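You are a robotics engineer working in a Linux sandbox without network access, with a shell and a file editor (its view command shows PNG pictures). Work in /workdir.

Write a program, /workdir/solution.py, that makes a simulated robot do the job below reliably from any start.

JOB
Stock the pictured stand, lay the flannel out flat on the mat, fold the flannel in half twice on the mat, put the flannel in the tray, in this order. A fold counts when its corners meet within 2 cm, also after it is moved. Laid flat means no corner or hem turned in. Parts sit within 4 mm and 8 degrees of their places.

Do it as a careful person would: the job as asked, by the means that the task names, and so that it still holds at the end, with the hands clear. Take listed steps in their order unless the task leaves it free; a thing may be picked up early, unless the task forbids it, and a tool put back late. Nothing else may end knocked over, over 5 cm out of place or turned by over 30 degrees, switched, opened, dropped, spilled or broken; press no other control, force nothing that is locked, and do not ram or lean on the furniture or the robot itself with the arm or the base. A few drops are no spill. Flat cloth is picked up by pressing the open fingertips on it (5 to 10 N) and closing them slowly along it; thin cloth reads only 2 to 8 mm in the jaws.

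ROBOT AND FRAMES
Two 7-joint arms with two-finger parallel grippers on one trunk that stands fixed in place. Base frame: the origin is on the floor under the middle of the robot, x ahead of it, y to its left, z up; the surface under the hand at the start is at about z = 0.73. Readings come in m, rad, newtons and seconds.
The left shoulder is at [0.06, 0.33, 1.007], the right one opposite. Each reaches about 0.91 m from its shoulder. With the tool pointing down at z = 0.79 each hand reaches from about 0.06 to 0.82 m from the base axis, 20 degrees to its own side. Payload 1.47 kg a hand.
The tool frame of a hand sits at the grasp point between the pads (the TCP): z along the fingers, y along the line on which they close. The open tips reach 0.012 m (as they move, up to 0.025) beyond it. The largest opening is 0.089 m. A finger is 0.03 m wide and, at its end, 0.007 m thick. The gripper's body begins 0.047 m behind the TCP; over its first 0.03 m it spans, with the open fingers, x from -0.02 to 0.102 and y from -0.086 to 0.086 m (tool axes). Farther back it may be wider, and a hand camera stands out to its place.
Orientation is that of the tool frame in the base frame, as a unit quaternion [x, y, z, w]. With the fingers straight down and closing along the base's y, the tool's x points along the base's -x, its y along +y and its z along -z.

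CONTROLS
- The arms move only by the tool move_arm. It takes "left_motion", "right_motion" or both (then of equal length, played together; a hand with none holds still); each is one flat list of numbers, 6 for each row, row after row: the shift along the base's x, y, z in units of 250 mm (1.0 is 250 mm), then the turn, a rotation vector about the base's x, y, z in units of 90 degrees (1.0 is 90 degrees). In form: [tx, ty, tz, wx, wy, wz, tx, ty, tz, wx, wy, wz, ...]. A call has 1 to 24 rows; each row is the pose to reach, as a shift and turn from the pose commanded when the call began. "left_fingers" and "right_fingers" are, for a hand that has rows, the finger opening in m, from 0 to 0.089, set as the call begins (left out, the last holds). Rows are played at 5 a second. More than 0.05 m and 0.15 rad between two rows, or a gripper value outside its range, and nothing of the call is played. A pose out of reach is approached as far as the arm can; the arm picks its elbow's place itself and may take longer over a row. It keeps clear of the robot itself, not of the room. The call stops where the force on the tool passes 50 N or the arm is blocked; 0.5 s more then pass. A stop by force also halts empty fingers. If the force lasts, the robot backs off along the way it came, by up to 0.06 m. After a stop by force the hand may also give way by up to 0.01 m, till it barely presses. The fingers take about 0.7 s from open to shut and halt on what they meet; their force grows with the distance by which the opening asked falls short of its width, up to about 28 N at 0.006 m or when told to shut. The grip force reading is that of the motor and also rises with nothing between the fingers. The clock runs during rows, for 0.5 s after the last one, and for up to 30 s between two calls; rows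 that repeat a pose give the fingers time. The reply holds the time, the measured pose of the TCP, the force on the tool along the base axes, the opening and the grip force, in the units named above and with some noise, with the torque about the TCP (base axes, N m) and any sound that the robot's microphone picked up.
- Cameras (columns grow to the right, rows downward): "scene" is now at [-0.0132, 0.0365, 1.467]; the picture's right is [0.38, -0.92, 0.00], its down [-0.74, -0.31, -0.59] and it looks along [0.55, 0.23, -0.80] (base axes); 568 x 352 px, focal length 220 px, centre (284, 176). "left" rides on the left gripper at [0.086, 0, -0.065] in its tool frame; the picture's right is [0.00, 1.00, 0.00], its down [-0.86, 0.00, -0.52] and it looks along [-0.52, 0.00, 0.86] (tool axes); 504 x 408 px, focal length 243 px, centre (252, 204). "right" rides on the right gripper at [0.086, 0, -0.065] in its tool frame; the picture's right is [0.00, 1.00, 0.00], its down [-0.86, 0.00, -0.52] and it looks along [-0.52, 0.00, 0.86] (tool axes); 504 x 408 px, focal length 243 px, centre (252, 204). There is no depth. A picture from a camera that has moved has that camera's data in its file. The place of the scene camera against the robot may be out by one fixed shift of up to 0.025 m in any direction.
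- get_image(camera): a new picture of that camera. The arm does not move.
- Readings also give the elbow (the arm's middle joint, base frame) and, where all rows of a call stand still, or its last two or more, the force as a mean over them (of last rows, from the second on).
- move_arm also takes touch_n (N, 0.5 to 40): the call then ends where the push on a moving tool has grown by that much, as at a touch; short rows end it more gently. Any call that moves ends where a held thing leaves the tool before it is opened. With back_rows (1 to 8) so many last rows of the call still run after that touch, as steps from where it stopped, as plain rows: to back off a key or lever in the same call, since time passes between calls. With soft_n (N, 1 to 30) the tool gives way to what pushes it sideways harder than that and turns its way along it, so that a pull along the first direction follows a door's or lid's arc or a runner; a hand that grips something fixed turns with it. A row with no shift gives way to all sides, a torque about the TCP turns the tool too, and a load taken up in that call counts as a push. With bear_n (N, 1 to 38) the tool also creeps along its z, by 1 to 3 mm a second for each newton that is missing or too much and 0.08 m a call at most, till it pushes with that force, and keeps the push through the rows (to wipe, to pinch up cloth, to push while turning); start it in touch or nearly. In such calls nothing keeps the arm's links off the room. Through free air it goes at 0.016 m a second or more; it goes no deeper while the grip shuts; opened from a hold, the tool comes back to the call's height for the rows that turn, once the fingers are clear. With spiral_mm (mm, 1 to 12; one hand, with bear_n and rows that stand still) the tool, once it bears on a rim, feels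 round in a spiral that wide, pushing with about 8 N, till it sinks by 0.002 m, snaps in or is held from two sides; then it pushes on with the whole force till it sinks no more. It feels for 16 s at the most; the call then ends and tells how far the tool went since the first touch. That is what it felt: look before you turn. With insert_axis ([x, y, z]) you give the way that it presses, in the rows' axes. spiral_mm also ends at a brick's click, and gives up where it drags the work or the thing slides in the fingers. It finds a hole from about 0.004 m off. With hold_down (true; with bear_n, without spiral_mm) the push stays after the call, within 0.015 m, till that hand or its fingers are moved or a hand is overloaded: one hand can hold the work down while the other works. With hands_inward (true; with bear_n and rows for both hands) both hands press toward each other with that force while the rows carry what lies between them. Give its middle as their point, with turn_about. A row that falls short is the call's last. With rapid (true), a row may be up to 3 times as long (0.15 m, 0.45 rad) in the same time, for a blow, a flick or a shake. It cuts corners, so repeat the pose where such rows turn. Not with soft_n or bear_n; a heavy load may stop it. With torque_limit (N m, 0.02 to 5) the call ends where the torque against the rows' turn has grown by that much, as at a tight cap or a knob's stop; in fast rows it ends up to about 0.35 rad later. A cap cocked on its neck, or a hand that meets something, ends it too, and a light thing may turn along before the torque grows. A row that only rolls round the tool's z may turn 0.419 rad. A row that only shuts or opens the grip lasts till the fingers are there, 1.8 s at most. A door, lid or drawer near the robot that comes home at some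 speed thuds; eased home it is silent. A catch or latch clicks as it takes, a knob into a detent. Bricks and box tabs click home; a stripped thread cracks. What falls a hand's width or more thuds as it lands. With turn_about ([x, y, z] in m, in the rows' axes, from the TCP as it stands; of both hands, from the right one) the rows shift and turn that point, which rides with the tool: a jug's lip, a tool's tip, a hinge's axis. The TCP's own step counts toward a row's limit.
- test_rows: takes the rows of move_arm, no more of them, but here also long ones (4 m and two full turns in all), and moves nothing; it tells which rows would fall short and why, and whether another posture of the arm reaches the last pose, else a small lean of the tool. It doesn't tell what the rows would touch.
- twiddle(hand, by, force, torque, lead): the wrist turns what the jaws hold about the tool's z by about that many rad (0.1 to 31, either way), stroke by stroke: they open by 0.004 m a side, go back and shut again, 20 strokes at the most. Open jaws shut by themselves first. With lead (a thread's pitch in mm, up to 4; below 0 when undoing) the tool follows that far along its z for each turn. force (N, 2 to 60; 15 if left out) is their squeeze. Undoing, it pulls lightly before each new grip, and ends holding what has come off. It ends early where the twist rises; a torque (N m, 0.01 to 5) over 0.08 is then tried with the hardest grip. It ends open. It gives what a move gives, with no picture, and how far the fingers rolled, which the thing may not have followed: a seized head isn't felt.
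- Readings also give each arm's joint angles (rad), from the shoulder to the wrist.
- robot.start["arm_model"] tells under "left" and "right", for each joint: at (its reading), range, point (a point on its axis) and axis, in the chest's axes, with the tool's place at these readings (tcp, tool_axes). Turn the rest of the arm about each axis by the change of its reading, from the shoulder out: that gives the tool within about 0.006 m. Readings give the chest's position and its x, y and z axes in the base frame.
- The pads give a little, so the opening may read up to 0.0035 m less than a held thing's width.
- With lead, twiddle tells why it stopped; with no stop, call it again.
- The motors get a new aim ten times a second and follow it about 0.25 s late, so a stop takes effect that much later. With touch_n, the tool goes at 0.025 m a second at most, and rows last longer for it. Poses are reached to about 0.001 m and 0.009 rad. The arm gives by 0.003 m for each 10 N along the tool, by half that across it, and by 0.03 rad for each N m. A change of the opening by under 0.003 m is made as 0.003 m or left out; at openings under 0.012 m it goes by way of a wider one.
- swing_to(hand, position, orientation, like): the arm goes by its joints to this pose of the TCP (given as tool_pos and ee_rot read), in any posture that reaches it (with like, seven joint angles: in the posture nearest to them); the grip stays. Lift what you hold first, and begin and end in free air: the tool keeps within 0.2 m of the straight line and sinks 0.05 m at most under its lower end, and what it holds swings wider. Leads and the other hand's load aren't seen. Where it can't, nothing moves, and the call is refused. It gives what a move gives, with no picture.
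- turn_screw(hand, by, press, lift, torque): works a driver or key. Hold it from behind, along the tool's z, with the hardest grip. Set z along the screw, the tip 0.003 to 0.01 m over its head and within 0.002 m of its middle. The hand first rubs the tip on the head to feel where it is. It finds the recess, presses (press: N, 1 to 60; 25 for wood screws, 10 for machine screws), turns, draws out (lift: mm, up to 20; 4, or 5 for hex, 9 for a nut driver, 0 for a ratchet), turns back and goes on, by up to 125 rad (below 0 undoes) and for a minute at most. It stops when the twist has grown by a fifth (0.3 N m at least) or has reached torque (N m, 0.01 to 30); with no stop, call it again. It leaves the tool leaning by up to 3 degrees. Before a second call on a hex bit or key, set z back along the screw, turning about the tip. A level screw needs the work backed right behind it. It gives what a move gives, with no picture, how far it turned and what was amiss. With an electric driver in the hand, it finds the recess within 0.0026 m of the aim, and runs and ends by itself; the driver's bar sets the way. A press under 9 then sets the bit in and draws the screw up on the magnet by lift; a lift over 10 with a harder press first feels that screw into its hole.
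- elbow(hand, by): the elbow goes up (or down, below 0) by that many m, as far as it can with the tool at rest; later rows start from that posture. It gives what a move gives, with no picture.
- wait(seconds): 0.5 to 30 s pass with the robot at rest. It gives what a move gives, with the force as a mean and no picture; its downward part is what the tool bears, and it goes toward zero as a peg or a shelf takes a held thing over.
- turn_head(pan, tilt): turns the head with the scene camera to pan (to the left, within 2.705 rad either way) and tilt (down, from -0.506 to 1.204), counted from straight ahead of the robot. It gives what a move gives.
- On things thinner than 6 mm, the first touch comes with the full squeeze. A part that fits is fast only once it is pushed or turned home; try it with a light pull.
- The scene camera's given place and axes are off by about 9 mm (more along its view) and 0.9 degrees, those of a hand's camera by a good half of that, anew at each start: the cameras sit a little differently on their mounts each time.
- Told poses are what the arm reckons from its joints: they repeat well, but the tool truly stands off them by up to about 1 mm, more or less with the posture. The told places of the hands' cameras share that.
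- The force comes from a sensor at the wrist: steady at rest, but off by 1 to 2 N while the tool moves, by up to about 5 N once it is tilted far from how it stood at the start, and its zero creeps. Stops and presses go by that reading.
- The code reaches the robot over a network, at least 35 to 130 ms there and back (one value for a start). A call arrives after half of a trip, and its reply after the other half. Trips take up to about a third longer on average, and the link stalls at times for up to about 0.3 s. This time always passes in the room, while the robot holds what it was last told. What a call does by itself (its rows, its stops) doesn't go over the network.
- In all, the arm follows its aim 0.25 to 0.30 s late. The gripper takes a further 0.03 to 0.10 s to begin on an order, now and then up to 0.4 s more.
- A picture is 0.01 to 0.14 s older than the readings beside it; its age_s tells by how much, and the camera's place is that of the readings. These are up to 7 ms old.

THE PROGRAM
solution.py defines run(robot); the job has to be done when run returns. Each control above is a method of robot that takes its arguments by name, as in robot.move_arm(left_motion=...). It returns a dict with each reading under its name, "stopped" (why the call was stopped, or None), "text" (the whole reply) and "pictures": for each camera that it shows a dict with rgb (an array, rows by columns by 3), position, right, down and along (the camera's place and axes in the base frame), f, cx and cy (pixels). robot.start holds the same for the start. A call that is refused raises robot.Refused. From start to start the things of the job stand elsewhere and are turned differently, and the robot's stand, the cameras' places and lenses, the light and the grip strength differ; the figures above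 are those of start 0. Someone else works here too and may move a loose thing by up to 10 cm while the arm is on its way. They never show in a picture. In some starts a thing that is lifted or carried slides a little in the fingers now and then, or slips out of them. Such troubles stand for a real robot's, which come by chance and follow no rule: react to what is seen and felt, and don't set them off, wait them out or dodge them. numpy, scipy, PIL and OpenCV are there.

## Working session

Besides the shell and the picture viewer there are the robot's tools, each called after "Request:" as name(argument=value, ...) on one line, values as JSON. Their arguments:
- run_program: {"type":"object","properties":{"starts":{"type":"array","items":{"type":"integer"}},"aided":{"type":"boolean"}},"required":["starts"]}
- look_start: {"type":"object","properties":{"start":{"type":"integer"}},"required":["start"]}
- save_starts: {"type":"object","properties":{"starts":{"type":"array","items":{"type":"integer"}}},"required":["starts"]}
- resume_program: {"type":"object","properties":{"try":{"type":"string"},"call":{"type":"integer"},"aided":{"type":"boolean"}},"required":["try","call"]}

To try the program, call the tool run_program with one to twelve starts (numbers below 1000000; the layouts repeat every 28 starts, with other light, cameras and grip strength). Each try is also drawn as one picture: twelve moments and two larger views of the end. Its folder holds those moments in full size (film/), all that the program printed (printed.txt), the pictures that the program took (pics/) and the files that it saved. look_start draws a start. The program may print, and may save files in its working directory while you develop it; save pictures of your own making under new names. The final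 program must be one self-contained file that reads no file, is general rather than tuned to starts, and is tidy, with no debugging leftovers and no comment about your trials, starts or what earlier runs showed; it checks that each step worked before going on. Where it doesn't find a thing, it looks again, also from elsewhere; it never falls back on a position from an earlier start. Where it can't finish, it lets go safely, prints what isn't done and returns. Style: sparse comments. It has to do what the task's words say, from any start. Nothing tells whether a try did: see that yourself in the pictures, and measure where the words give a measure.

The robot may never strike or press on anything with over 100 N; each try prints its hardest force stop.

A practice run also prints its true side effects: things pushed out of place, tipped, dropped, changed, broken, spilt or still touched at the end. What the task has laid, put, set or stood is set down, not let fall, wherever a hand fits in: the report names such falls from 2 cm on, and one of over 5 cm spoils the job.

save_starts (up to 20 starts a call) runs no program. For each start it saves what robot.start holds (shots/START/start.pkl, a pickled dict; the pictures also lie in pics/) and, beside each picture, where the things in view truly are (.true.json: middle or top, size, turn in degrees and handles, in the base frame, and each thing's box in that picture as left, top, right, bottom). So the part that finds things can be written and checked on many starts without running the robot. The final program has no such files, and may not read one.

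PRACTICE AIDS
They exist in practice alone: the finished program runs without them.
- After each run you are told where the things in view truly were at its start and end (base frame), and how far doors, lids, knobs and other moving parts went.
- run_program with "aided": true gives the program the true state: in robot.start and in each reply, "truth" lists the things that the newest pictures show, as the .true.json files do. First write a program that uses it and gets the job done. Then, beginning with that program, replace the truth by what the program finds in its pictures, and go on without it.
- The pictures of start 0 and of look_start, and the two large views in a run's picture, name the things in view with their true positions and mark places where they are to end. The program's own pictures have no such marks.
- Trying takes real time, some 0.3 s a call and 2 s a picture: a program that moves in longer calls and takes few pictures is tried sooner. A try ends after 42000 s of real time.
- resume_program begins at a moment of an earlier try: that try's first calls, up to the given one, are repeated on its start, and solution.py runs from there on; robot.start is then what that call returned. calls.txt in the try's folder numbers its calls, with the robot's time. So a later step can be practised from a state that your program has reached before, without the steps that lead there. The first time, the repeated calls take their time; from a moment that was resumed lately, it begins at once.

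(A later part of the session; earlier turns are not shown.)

```bash
cd /workdir; for d in runs/078_start*; do echo "== $d"; grep -vE '^(Side|The |hard)' $d/printed.txt | cut -c1-170; done
```

```text
== runs/078_start533
variant 0.005 0.01 0.007
flat 2.303 g1.7 g3.6 u73.9/s15.4/b13,32  2301 o0.83 z2,1,1,1 >0 t=129
flat 1.701 g2.6 g2.6 u33.5/s9.8/b40,5  2103 o0.96 z1,4,9,15 >0 t=202
flat 1.023 g2.6 g3.3 u10.3/s3.4/b5,13  1230 o1.00 z1,8,1,1 >0 t=280
flat 1.903 g2.6 g2.0 u13.5/s0.8/b9,13  2301 o0.98 z7,1,1,1 >0 t=365
flat 2.321 g2.6 g2.6 u4.3/s1.1/b2,5 c6.1 c11.0  3210 o1.00 z12,10,17,10 >0 t=454
flat -0.10 g2.6 g2.0 u2.5/s2.5/b1,9 c2.0 c10.6  3012 o1.00 z1,1,9,3 >0 t=544
flat -0.12 g2.3 g2.6 u-2.0/s0.1/b1,7 c3.7 c10.9  3210 o1.00 z13,10,14,5 >0 t=627
flat -0.10 g2.6 g2.6 u3.1/s0.7/b2,9 c1.4 c11.3  3012 o1.00 z1,3,8,3 >0 t=715
flat -0.21 g2.6 g2.6 u-0.9/s2.5/b2,6 c6.1 c11.2  3210 o0.99 z13,10,13,8 >0 t=797
end t=871
== runs/078_start536
variant 0.003 0.012 0.008
flat 3.403 g2.1 g3.2 u4.9/s4.4/b10,4 c10.2  2301 o1.00 z1,1,1,11 >0 t=139
flat 2.030 g3.2 g2.9 u3.1/s2.1/b5,3 c8.4  2301 o1.00 z1,1,1,10 >0 t=218
flat 1.910 g2.9 g2.5 u-0.0/s0.2/b4,3 c10.1  2103 o1.00 z3,2,11,13 >0 t=288
flat 1.530 g2.1 g2.9 u7.0/s0.5/b3,3 c8.1  2301 o0.98 z1,1,1,10 >0 t=373
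flat 1.610 g2.9 g2.9 u-0.2/s1.7/b2,2 c3.4 c2.3  2103 o1.00 z3,1,13,5 >1 t=457
fold1 g2.5,2.5 170,344 f.971 P9,10 far0,-10 near-3,-8 z7,5,1,3 >2 t=515
fold2 g3.2 g4.7 hang103,107,108,108 173,179 f.949 A13 x-1,0,-2,-8 y-10,0,1,-6 z10,7,3,1 >3 t=580
tight d43 g23.6,24.3 175,180 f.935 A14 x-4,0,-3,-8 y-10,0,2,-4 z10,7,3,1 >3 t=610
tight d44 g22.4,23.2 176,179 f.935 A16 x-5,0,-3,-8 y-11,0,3,-3 z10,7,3,1 >3 t=640
tight d43 g1.5,11.6 178,178 f.929 A21 x-6,0,-2,-8 y-7,0,2,-3 z21,11,3,1 >0 t=680
flat TOP 1.320 g2.1 g2.9 u182.6/s104.2/b54,20  1022 o0.52 z1,1,1,1 >0 t=754
flat TOP 2.521 g2.5 g2.9 u43.0/s4.6/b2,5  0123 o0.88 z1,4,21,1 >0 t=821
end t=873
== runs/078_start537
variant 0.005 0.01 0.007
flat 2.703 g2.0 g2.9 u23.9/s11.8/b5,21  2301 o0.97 z1,1,1,1 >0 t=134
flat 0.921 g2.9 g11.7 u33.6/s1.9/b-1,5  3210 o0.91 z11,4,3,1 >0 t=206
flat 0.703 g2.4 g2.0 u-3.4/s8.4/b2,5 c1.8 c1.1  2301 o1.00 z1,1,12,1 >1 t=291
fold1 g2.4,2.4 173,346 f.979 P3,5 far5,-2 near2,-2 z2,1,1,2 >2 t=344
fold2 g3.5 g4.4 hang137,144,142,131 173,177 f.976 A21 x-2,0,-5,-20 y-3,0,-1,-5 z6,4,3,3 >3 t=410
tight d41 g4.0,4.0 hang154,157,156,148 173,176 f.974 A18 x0,0,-4,-16 y0,0,-5,-8 z6,4,4,2 >4 t=462
stow d40 g3.3,5.3 hang151,154,154,141 168,178 f.964 A25 x-2,0,-8,-22 y7,0,-8,-7 z10,8,9,7 >5 t=524
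end t=526
== runs/078_start540
variant 0.003 0.012 0.008
flat 2.303 g6.4 g2.9 u152.3/s28.6/b22,6  2302 o0.64 z1,1,29,1 >0 t=133
flat 1.103 g0.0 g3.5 g12.8 u75.3/s13.8/b6,13  2301 o0.83 z1,1,1,1 >0 t=238
flat 2.621 g2.9 g4.1 u58.7/s7.0/b15,5  3210 o0.89 z13,3,5,10 >0 t=299
flat 1.903 g2.0 g2.0 u3.7/s3.8/b4,5 c16.3  2301 o0.99 z1,1,7,18 >0 t=380
flat 0.412 g2.9 g2.9 u2.1/s7.9/b2,4 c2.7 c3.8  3210 o0.99 z4,10,1,1 >1 t=473
fold1 g2.3,2.3 170,344 f.984 P7,8 far-5,-1 near-2,-8 z6,1,1,3 >2 t=529
fold2 g3.5 g4.3 hang123,133,133,129 171,177 f.982 A13 x-6,0,0,-10 y1,0,4,-1 z13,3,2,1 >3 t=596
tight d41 g3.2,4.9 hang151,160,159,156 175,175 f.944 A22 x-7,0,-4,-16 y7,0,-6,-10 z12,3,1,1 >3 t=648
tight d39 g4.9,6.1 hang132,139,140,141 170,173 f.985 A14 x-3,0,0,-7 y2,0,0,-2 z14,3,2,1 >4 t=701
stow d37 g3.5,11.3 170,173 f.974 A15 x-9,0,0,-7 y1,0,-1,-3 z14,4,2,1 >4 t=749
stow d37 g4.1,12.5 171,172 f.978 A16 x-10,0,0,-7 y0,0,-1,-2 z14,4,2,1 >4 t=799
stow d36 g4.3,4.1 hang126,155,156,159 181,176 f.941 A28 x-26,0,-2,-2 y-5,0,3,6 z13,8,6,5 >0 t=862
end t=869
== runs/078_start541
variant 0.005 0.01 0.007
flat 2.023 u282.7/s34.7/b17,6  3012 o0.18 z1,15,1,1 >0 t=103
flat 2.203 g6.1 g4.0 u187.7/s39.2/b3,10  2301 o0.52 z1,-45,35,10 >0 t=175
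flat 2.921 g2.9 g1.9 u8.3/s7.2/b1,13  3210 o0.99 z9,12,1,1 >0 t=242
flat 1.410 g2.4 u9.7/s5.6/b4,13  3210 o0.99 z9,10,1,1 >0 t=278
flat 2.110 g2.9 g2.4 u41.5/s6.1/b1,11  3012 o0.90 z1,7,3,1 >0 t=353
flat 1.512 g10.4 g2.9 u39.0/s5.2/b1,11  3210 o0.88 z10,12,6,3 >0 t=420
flat 0.801 g12.0 g13.6 u42.8/s2.9/b0,11  2103 o0.88 z8,1,4,10 >0 t=490
flat 2.023 g2.9 g3.2 u8.1/s5.1/b7,7 c5.9 c8.1  1230 o0.98 z12,6,4,9 >1 t=578
fold1 g2.4,2.4 172,352 f.952 P17,22 far-13,-4 near-16,-1 z15,5,11,26 >0 t=631
flat TOP -0.02 g2.9 u181.8/s7.7/b6,8  P17,17 far342,-4 near342,-4 z6,4,4,6 >0 t=674
flat TOP 1.723 g2.9 g3.5 u41.2/s10.4/b10,11  2103 o0.86 z1,10,17,10 >0 t=736
flat 1.123 g2.9 g2.4 u21.9/s7.8/b16,22  1230 o0.97 z1,13,24,5 >0 t=804
flat 2.803 g2.9 g9.1 u4.8/s4.5/b3,12  1032 o0.98 z20,6,9,5 >0 t=869
end t=873
== runs/078_start544
variant 0.003 0.012 0.008
flat 3.303 g4.0 g9.6 u114.9/s17.9/b14,6  2301 o0.65 z1,4,11,1 >0 t=159
flat 2.521 g2.8 g2.8 u31.8/s21.8/b15,10  3210 o0.92 z1,0,1,6 >0 t=231
flat 1.503 g2.0 g12.0 u2.0/s1.8/b1,4 c17.2  2301 o0.99 z2,10,4,19 >0 t=302
flat 1.121 g3.2 g2.4 u5.2/s6.9/b6,4 c3.4 c3.1  3210 o1.00 z1,8,1,1 >1 t=388
fold1 g2.4,2.4 170,347 f.972 P5,6 far-6,-2 near-4,-3 z1,1,3,5 >0 t=444
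flat TOP 0.202 g2.8 g2.8 u32.0/s6.5/b3,4  2301 o0.90 z1,3,6,16 >0 t=520
flat 0.812 g2.0 g2.8 u5.9/s7.9/b4,5 c2.3 c1.8  3210 o0.99 z1,10,1,1 >1 t=609
fold1 g2.4,2.4 170,342 f.983 P4,13 far-4,-1 near-5,-12 z2,1,1,2 >2 t=660
fold2 g3.6 g3.6 hang134,158,154,136 171,186 f.943 A34 x-20,0,-5,-30 y-10,0,11,-12 z1,1,1,1 >3 t=727
tight d50 g4.4,0.0 169,179 f.958 A34 x-15,0,-5,-29 y-7,0,11,-13 z1,1,1,1 >3 t=776
tight d43 g6.0,0.0 171,181 f.936 A35 x-15,0,-5,-29 y-8,0,11,-14 z1,1,1,1 >3 t=830
end t=872
== runs/078_start545
variant 0.005 0.01 0.007
flat 3.103 g1.9 g2.8 u13.6/s11.4/b7,6  2301 o0.98 z1,1,1,6 >0 t=147
flat 0.421 g2.8 g2.8 u-2.0/s1.7/b3,4 c0.2 c14.0  3210 o0.99 z14,10,9,1 >0 t=232
flat -0.10 g2.8 u-0.1/s2.8/b5,4 c0.7 c14.4  3210 o1.00 z14,9,1,1 >0 t=291
flat 0.501 g1.2 g2.8 g2.8 u2.2/s2.8/b4,5 c2.4 c3.0  3012 o0.98 z1,11,12,2 >1 t=393
fold1 g2.5,2.5 172,340 f.991 P5,11 far-4,-2 near-4,-10 z3,1,1,3 >2 t=447
fold2 g3.7 g4.7 hang134,142,144,140 172,175 f.981 A11 x-4,0,1,-7 y-2,0,2,-5 z5,3,1,1 >3 t=513
tight d39 g4.7,5.9 hang136,139,142,142 172,172 f.984 A6 x-1,0,1,-2 y1,0,0,-4 z5,3,1,1 >4 t=565
stow d36 g13.6,12.7 174,169 f.975 A8 x-2,0,1,-2 y1,0,-2,-6 z5,3,1,1 >4 t=611
stow d35 g13.6,12.4 173,170 f.976 A8 x-4,0,1,-2 y0,0,-2,-6 z6,3,1,1 >4 t=656
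stow d35 g12.1,12.1 173,170 f.971 A9 x-5,0,2,-1 y-1,0,-3,-7 z6,4,1,1 >0 t=701
flat TOP 0.101 g0.0 g2.5 g0.0 g1.5 u136.4/s78.0/b35,37  1332 o0.68 z1,10,10,5 >0 t=804
end t=869
== runs/078_start546
variant 0.003 0.012 0.008
flat 3.403 g1.9 g3.5 u100.7/s14.6/b18,20  2301 o0.69 z3,8,1,6 >0 t=148
flat 2.801 g12.7 g2.7 u43.7/s28.2/b0,10  2103 o0.90 z5,18,5,1 >0 t=209
flat 1.923 g2.7 g2.7 u12.3/s8.3/b8,5  1230 o0.99 z1,2,6,1 >0 t=274
flat 0.910 g2.7 g2.4 u3.8/s4.5/b1,7 c3.0 c4.7  2103 o1.00 z5,12,8,1 >1 t=357
fold1 g2.4,2.4 169,342 f.987 P7,15 far0,-1 near15,-2 z8,1,1,2 >2 t=410
fold2 g4.3 g5.7 hang139,145,144,125 173,175 f.976 A23 x-2,0,-4,-23 y-1,0,1,-4 z11,4,2,2 >3 t=474
tight d39 g4.1,4.3 hang131,149,151,130 175,183 f.946 A25 x-16,0,-2,-25 y-12,0,2,-4 z4,4,2,3 >4 t=524
stow d47 g2.7,2.4 171,181 f.947 A25 x-15,0,-3,-24 y-6,0,2,-5 z9,4,2,3 >4 t=572
stow d45 g3.5,0.0 171,179 f.940 A26 x-14,0,-3,-25 y-7,0,2,-5 z8,4,2,3 >0 t=626
flat TOP 1.201 g2.7 g2.7 u161.6/s54.1/b13,38  0123 o0.61 z11,1,10,7 >0 t=698
flat TOP 1.523 g2.7 g3.2 u35.5/s6.3/b2,3  0321 o0.90 z4,11,11,14 >0 t=766
flat 0.410 g1.9 g1.9 u1.4/s2.6/b4,5 c4.6 c10.8  3012 o1.00 z10,1,1,5 >0 t=850
end t=869
== runs/078_start548
variant 0.003 0.012 0.008
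flat 2.003 g2.7 g3.5 u95.1/s20.1/b9,18  2301 o0.79 z1,-9,1,12 >0 t=141
flat 2.401 g2.7 g2.7 u22.8/s6.7/b8,4  2103 o0.98 z41,1,9,8 >0 t=214
flat 1.330 g3.2 g2.7 u12.9/s4.6/b1,7  1032 o0.96 z32,1,9,1 >0 t=296
flat 0.832 g2.0 g2.7 u18.2/s6.9/b5,7  0321 o0.99 z43,7,1,1 >0 t=376
flat 2.121 g12.0 u16.0/s5.9/b5,8  0321 o0.98 z42,7,1,1 >0 t=414
flat 2.301 g3.2 g2.5 u17.2/s10.4/b1,9  3012 o0.96 z32,1,18,2 >0 t=484
flat 1.312 g2.5 g2.7 u18.8/s5.5/b8,6  0123 o0.97 z14,21,1,8 >0 t=559
flat 0.903 g2.7 u37.7/s0.5/b10,1  0123 o0.93 z23,21,1,8 >0 t=598
flat 0.512 g2.0 g43.5 g2.7 u25.1/s5.2/b5,8  0123 o0.98 z16,20,1,7 >0 t=678
flat 0.903 g2.7 g10.7 u37.9/s21.4/b3,5  1032 o0.88 z33,1,14,10 >0 t=748
flat 1.032 g2.5 g2.7 u20.8/s15.4/b5,14  1230 o0.98 z30,7,6,5 >0 t=818
end t=871
== runs/078_start551
variant 0.005 0.01 0.007
flat 6.1 g2.4 u244.5/s126.3/b40,21  3002 o0.33 z3,8,8,1 >0 t=90
flat 2.902 g1.9 g3.6 u203.9/s3.4/b-9,17  1201 o0.39 z5,1,21,5 >0 t=155
flat 1.402 g1.7 g3.1 u194.7/s24.9/b-13,13  3201 o0.42 z1,1,1,5 >0 t=216
flat TOP 2.202 g3.6 g2.9 u179.9/s3.1/b-12,11  3201 o0.47 z1,10,1,4 >0 t=285
flat TOP 3.301 u179.9/s3.5/b-13,11  3201 o0.47 z1,10,1,4 >0 t=306
flat 3.701 g3.1 g2.9 u6.8/s4.5/b7,7  2103 o0.96 z12,1,12,1 >0 t=378
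flat 1.923 g3.6 g2.9 u31.0/s12.3/b3,15  1230 o0.94 z36,2,12,1 >0 t=450
flat 1.530 g2.9 g2.4 u23.8/s10.4/b3,10  1032 o0.99 z37,13,10,1 >0 t=517
flat 1.223 g2.9 g2.9 u20.6/s9.8/b1,13  1230 o1.00 z34,9,11,1 >0 t=587
flat 1.703 g2.9 g2.9 u21.7/s9.8/b2,9  1032 o0.99 z37,14,11,1 >0 t=657
flat 1.232 g2.4 g2.9 u19.3/s9.2/b1,13  1230 o1.00 z35,11,11,1 >0 t=725
flat 1.430 g2.4 g2.4 u23.6/s10.4/b3,13  1032 o1.00 z38,15,12,1 >0 t=791
flat 1.232 g2.9 g2.9 u20.3/s10.5/b1,14  1230 o1.00 z35,11,11,1 >0 t=864
end t=869
== runs/078_start554
variant 0.003 0.012 0.008
flat 2.803 g2.1 g2.8 u14.4/s10.2/b6,10  2301 o0.97 z1,1,1,20 >0 t=177
flat 1.821 g2.8 g2.1 u2.4/s7.2/b5,5 c2.4 c9.6  3210 o1.00 z10,13,1,1 >0 t=267
flat -0.01 g2.8 g2.8 u11.2/s6.4/b3,6 c1.8 c3.7  3012 o0.98 z1,6,15,1 >1 t=348
fold1 g2.4,2.4 172,340 f.965 P9,12 far-8,-5 near-9,-8 z1,1,1,1 >2 t=400
fold2 g2.4 183,329 f.860 P8,8 far-7,-3 near-8,-1 z1,1,1,1 >0 t=440
flat TOP 0.920 g3.5 g2.8 u158.0/s111.6/b39,54  0321 o0.54 z3,3,26,14 >0 t=513
flat TOP 1.610 g2.8 g2.8 u54.4/s12.4/b26,13  3012 o0.82 z1,8,2,44 >0 t=596
flat 1.223 g2.4 g3.2 u75.3/s20.5/b33,27  0321 o0.97 z1,29,1,1 >0 t=678
flat 3.103 g3.2 g2.8 u19.8/s3.8/b8,23  1032 o0.97 z1,1,19,12 >0 t=746
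flat 1.123 g2.8 g2.4 u15.8/s3.5/b6,22  0321 o0.99 z1,20,4,1 >0 t=828
end t=870
== runs/078_start557
variant 0.005 0.01 0.007
flat 2.103 g1.6 g3.5 u50.1/s37.9/b9,20  2301 o0.85 z1,5,1,5 >0 t=141
flat 2.301 g2.7 g3.5 u32.7/s8.0/b11,6  2103 o0.89 z27,17,5,1 >0 t=212
flat 1.123 g2.3 g2.7 u13.7/s10.2/b2,15  1230 o0.98 z10,2,12,1 >0 t=281
flat 1.430 g2.7 g2.7 u8.2/s3.2/b6,11  2301 o0.99 z13,1,1,14 >0 t=355
flat 2.221 g2.7 g2.3 u7.5/s3.2/b5,5 c8.0 c7.1  3210 o1.00 z8,3,1,11 >1 t=438
fold1 g2.3,2.3 172,344 f.977 P9,11 far-3,-2 near-1,-8 z10,2,3,10 >2 t=492
fold2 g4.3 g2.7 194,266 f.796 P9,10 far-6,-2 near-1,-5 z10,2,5,12 >0 t=561
flat TOP 3.510 g3.1 g0.0 u197.1/s28.8/b10,28  P8,10 far292,-39 near292,-39 z2,10,10,2 >0 t=624
flat TOP 3.810 g2.3 u187.4/s16.5/b7,15  P10,10 far296,-85 near290,-78 z2,12,9,2 >0 t=673
flat 0.520 g3.1 g2.7 u169.3/s2.3/b6,0  P24,27 far26,6 near24,2 z2,3,0,4 >0 t=741
flat TOP 4.610 g2.3 u166.6/s14.0/b5,2  P22,55 far22,4 near54,5 z5,5,9,20 >0 t=790
flat TOP 3.423 g3.5 u177.5/s7.0/b8,6  P9,55 far9,-1 near54,8 z5,4,1,3 >0 t=828
end t=872
```

```bash
cd /workdir; grep -n 'take_packet' runs/078_start536/trace.txt | cut -c1-420 | head -30; ls dev; sed -n 255,264p src/50_cloth.py
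```

```text
328:328 press<take_packet<take_both move_arm t=592.2 {} | l [0.3561, 0.2566, 0.7692] F[-1.3, 3.2, 12.9] g0.0507/0.1 J[0.0, -0.1, 0.2, 2.9, 0.1, 0.3, 1.4] | r [0.3178, 0.1136, 0.7597] F[2.5, -3.3, -13.2] g0.0507/0.1 J[0.3, 0.7, 0.8, 2.0, -0.7, 0.8, 0.3] 
331:331 take_packet<take_both<take_up move_arm t=597.2 {'left_fingers': 0.03963173111035809, 'right_fingers': 0.03963173111035809} | l [0.3625, 0.2558, 0.7653] F[-1.0, 2.8, 16.6] g0.0395/0.0 J[0.0, -0.1, 0.2, 2.9, 0.1, 0.3, 1.4] | r [0.3245, 0.1131, 0.7557] F[5.1, -0.9, -0.2] g0.0409/2.3 J[0.3, 0.7, 0.8, 2.0, -0.7, 0.8, 0.2] 
334:334 take_packet<take_both<take_up move_arm t=598.8 {'left_fingers': 0.03244748102166499, 'right_fingers': 0.03244748102166499} | l [0.3637, 0.2555, 0.7726] F[-1.7, 2.0, 10.6] g0.0329/0.0 J[0.0, -0.1, 0.2, 2.8, 0.1, 0.3, 1.5] | r [0.3253, 0.1119, 0.762] F[2.6, -2.1, -11.0] g0.0308/0.0 J[0.3, 0.7, 0.8, 2.0, -0.7, 0.8, 0.2] 
337:337 take_packet<take_both<take_up move_arm t=600.4 {'left_fingers': 0.02388164437745398, 'right_fingers': 0.02388164437745398} | l [0.3683, 0.2527, 0.7813] F[-0.4, 2.6, 3.5] g0.0236/0.1 J[0.0, -0.1, 0.2, 2.8, 0.1, 0.4, 1.4] | r [0.3297, 0.1114, 0.7706] F[1.0, -2.5, -3.9] g0.0243/0.1 J[0.3, 0.7, 0.8, 2.0, -0.7, 0.8, 0.2] ['stopped in row 2 (right hand): the held thing left the tool; the commanded pose is now the m
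344:344 shut<take_packet<take_both move_arm t=602.2 {} | l [0.3696, 0.2531, 0.8023] F[-0.7, 0.6, 2.5] g0.0236/0.1 J[0.0, -0.2, 0.3, 2.8, 0.1, 0.5, 1.5] | r [0.3301, 0.1089, 0.789] F[1.5, -1.0, -3.3] g0.0243/0.0 J[0.2, 0.6, 0.9, 2.0, -0.7, 0.8, 0.2] 
345:345 shut<take_packet<take_both move_arm t=604.0 {'left_fingers': 0.05063173111035809, 'right_fingers': 0.05063173111035809} | l [0.3698, 0.2532, 0.8023] F[-1.05, 1.88, 2.22] g0.0507/0.0 J[0.0, -0.2, 0.3, 2.8, 0.1, 0.5, 1.5] | r [0.3301, 0.1094, 0.7887] F[2.07, -2.39, -3.13] g0.0503/0.0 J[0.2, 0.6, 0.9, 2.0, -0.7, 0.8, 0.1] 
360:360 press<take_packet<take_both move_arm t=623.5 {} | l [0.3603, 0.2591, 0.7689] F[1.0, 4.2, 10.4] g0.0517/0.0 J[0.1, -0.1, 0.2, 2.9, 0.1, 0.3, 1.4] | r [0.3092, 0.1177, 0.7605] F[0.4, -4.3, -10.8] g0.0503/0.1 J[-1.6, -0.5, 2.7, 2.0, 0.3, 0.7, -0.4] 
363:363 take_packet<take_both<take_up move_arm t=628.5 {'left_fingers': 0.03689672601556335, 'right_fingers': 0.03689672601556335} | l [0.368, 0.2564, 0.7647] F[0.6, 5.4, 16.3] g0.0369/0.5 J[0.0, -0.0, 0.2, 2.8, 0.1, 0.3, 1.4] | r [0.3178, 0.1154, 0.7558] F[2.0, -2.8, -0.3] g0.0372/2.8 J[-1.6, -0.6, 2.7, 2.0, 0.3, 0.7, -0.4] 
366:366 take_packet<take_both<take_up move_arm t=629.6 {'left_fingers': 0.030423577251516877, 'right_fingers': 0.030423577251516877} | l [0.3696, 0.2554, 0.7731] F[0.6, 2.3, 10.2] g0.0283/0.1 J[0.0, -0.1, 0.2, 2.8, 0.1, 0.3, 1.4] | r [0.3186, 0.1134, 0.7628] F[0.7, -2.5, -11.1] g0.0268/0.0 J[-1.6, -0.5, 2.7, 2.0, 0.3, 0.7, -0.4] 
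369:369 take_packet<take_both<take_up move_arm t=631.1 {'left_fingers': 0.02270559218669224, 'right_fingers': 0.02270559218669224} | l [0.3733, 0.2532, 0.7811] F[0.6, 2.2, 2.4] g0.0228/0.0 J[0.1, -0.1, 0.2, 2.8, 0.1, 0.4, 1.4] | r [0.3235, 0.113, 0.772] F[0.8, -2.3, -3.8] g0.0232/0.1 J[-1.6, -0.5, 2.6, 2.0, 0.3, 0.7, -0.4] ['stopped in row 2 (right hand): the held thing left the tool; the commanded pose is now the me
376:376 shut<take_packet<take_both move_arm t=633.0 {} | l [0.3746, 0.253, 0.802] F[0.2, 0.1, 2.4] g0.0224/0.0 J[0.0, -0.2, 0.2, 2.8, 0.0, 0.5, 1.5] | r [0.3232, 0.1102, 0.7896] F[1.2, -0.6, -3.0] g0.0232/0.0 J[-1.6, -0.5, 2.6, 2.1, 0.3, 0.7, -0.4] 
377:377 shut<take_packet<take_both move_arm t=634.6 {'left_fingers': 0.05189672601556335, 'right_fingers': 0.05189672601556335} | l [0.3738, 0.2535, 0.8011] F[0.13, 1.09, 2.0] g0.0517/0.1 J[0.0, -0.2, 0.2, 2.8, 0.1, 0.5, 1.4] | r [0.3227, 0.1107, 0.7897] F[0.9, -1.04, -2.47] g0.0521/0.2 J[-1.6, -0.5, 2.6, 2.0, 0.3, 0.7, -0.4] 
392:392 press<take_packet<take_both move_arm t=653.1 {} | l [0.3659, 0.2547, 0.7698] F[0.1, 3.8, 9.7] g0.0507/0.0 J[0.1, -0.1, 0.1, 2.8, 0.1, 0.3, 1.3] | r [0.3042, 0.1183, 0.7603] F[0.9, -3.3, -10.1] g0.0521/0.1 J[-1.6, -0.5, 2.7, 2.1, 0.3, 0.7, -0.3] 
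394:394 take_packet<take_both<take_up move_arm t=656.1 {'left_fingers': 0.031979579118481045, 'right_fingers': 0.031979579118481045} | l [0.3753, 0.2515, 0.7654] F[0.6, 3.0, 17.8] g0.0315/0.5 J[0.1, -0.0, 0.2, 2.8, 0.1, 0.3, 1.3] | r [0.3144, 0.1155, 0.7565] F[4.0, -1.0, -0.1] g0.0336/4.2 J[-1.6, -0.6, 2.7, 2.0, 0.3, 0.7, -0.3] 
397:397 take_packet<take_both<take_up move_arm t=657.7 {'left_fingers': 0.026784888547675974, 'right_fingers': 0.026784888547675974} | l [0.3751, 0.251, 0.7727] F[0.1, 1.7, 9.6] g0.0268/0.0 J[0.1, -0.1, 0.2, 2.8, 0.1, 0.4, 1.4] | r [0.314, 0.1137, 0.763] F[0.8, -1.7, -10.5] g0.0236/0.0 J[-1.6, -0.5, 2.7, 2.0, 0.3, 0.7, -0.3] 
400:400 take_packet<take_both<take_up move_arm t=659.0 {'left_fingers': 0.02059121902094685, 'right_fingers': 0.02059121902094685} | l [0.3791, 0.2497, 0.7815] F[0.0, 2.8, 12.4] g0.0207/0.1 J[0.1, -0.1, 0.2, 2.8, 0.1, 0.4, 1.3] | r [0.3168, 0.1111, 0.7732] F[0.9, -2.5, -13.1] g0.0184/0.0 J[-1.6, -0.5, 2.6, 2.0, 0.3, 0.7, -0.3] 
403:403 take_packet<take_both<take_up move_arm t=660.6 {'left_fingers': 0.012, 'right_fingers': 0.012} | l [0.3831, 0.2478, 0.7836] F[-0.5, 2.0, 12.9] g0.0116/0.0 J[0.1, -0.1, 0.2, 2.8, 0.1, 0.4, 1.3] | r [0.3207, 0.1095, 0.775] F[1.4, -1.9, -13.4] g0.0137/7.9 J[-1.6, -0.5, 2.6, 2.0, 0.3, 0.7, -0.3] 
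406:406 take_packet<take_both<take_up move_arm t=661.8 {'left_fingers': 0.012, 'right_fingers': 0.012} | l [0.3834, 0.2477, 0.7681] F[0.1, 3.7, 15.0] g0.0116/0.1 J[0.1, -0.0, 0.2, 2.8, 0.1, 0.3, 1.3] | r [0.321, 0.1096, 0.7598] F[0.8, -3.7, -8.9] g0.0141/7.9 J[-1.6, -0.5, 2.7, 2.0, 0.3, 0.7, -0.3] 
409:409 shut<take_packet<take_both move_arm t=667.5 {'left_fingers': 0.0, 'right_fingers': 0.0} | l [0.3835, 0.2477, 0.7678] F[0.08, 3.52, 15.53] g0.0015/0.1 J[0.1, -0.0, 0.2, 2.8, 0.1, 0.3, 1.3] | r [0.3212, 0.1096, 0.7598] F[1.55, -3.24, -9.16] g0.012/27.6 J[-1.6, -0.5, 2.7, 2.0, 0.3, 0.7, -0.3] 
411:411 shut<take_packet<take_both move_arm t=669.2 {} | l [0.3832, 0.2464, 0.7881] F[-0.4, 0.2, 4.3] g0.0015/0.1 J[0.1, -0.1, 0.2, 2.7, 0.0, 0.5, 1.4] | r [0.3198, 0.1067, 0.7782] F[1.5, -0.1, -5.4] g0.0116/26.8 J[-1.6, -0.5, 2.6, 2.1, 0.3, 0.7, -0.4] 
base0.py
build.sh
corner_pics.py
corners.py
cu.py
curl.py
devtools.py
e70.py
eval_parts.py
exp_c1.py
exp_c10.py
exp_c11.py
exp_c2.py
exp_c3.py
exp_c4.py
exp_c5.py
exp_c6.py
exp_c7.py
exp_c8.py
exp_c9.py
exp_cloth.py
exp_l1.py
exp_l2.py
exp_l3.py
exp_l4.py
exp_l5.py
exp_l6.py
exp_l7.py
exp_l8.py
exp_l9.py
exp_s2.py
exp_stock.py
exp_survey.py
f1.py
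f2.py
f2b.py
f2c.py
f2pics.py
f3.py
final_070.py
flats.py
flats2.py
hist.py
lab.py
lab_a.py
lab_b.py
lab_c.py
lab_m1.py
lab_m2.py
lab_m3.py
lab_m4.py
lab_m5.py
lab_m6.py
lab_m7.py
lab_m8.py
lab_n1.py
lab_p1.py
lab_q1.py
lab_r1.py
lab_r2.py
lab_r2_run.py
labpics.py
layers.py
lg.sh
lib.py
mont.py
nest.py
ortho.py
packs.py
pick.py
plan_pic.py
pm.py
q1.py
q2.py
q3.py
q4.py
q5.py
q6.py
r1.py
r2.py
r3.py
repinch.py
rooms.py
s1.py
s2.py
shear.py
src_v1
src_v10
src_v11
src_v12
src_v13
src_v2
src_v3
src_v4
src_v5
src_v5b
src_v6
src_v7
src_v8
src_v9
strip.py
sub.py
t_block.py
t_choose.py
t_cloth.py
t_elbow.py
t_flip.py
t_flip2.py
t_mat.py
t_mock.py
t_mock10.py
t_mock11.py
t_mock6.py
t_mock7.py
t_mock8.py
t_mock9.py
t_plan.py
t_restow.py
t_ret.py
t_stand.py
tagpics.py
tops.py
tune.py
z2.sh
zoom.py
zt.py
        return self.hover(pair["right"]) and self.hover(pair["left"]) and outline.unmoved([self.rig.look(hand) for hand in HANDS])

    def take_both(self, pair):
        """Pinches with both poised hands. Returns whether both hold the cloth well."""
        if pair["right"].bite is SHEET:
            return self.take_together(list(pair.values()))
        if pair["right"].bite is not LAYERS:
            return self.take_packet(list(pair.values()))
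        self.touched = self.take_together([pair["left"]])
        return self.touched and self.take_layers(pair["left"], pair["right"])
```

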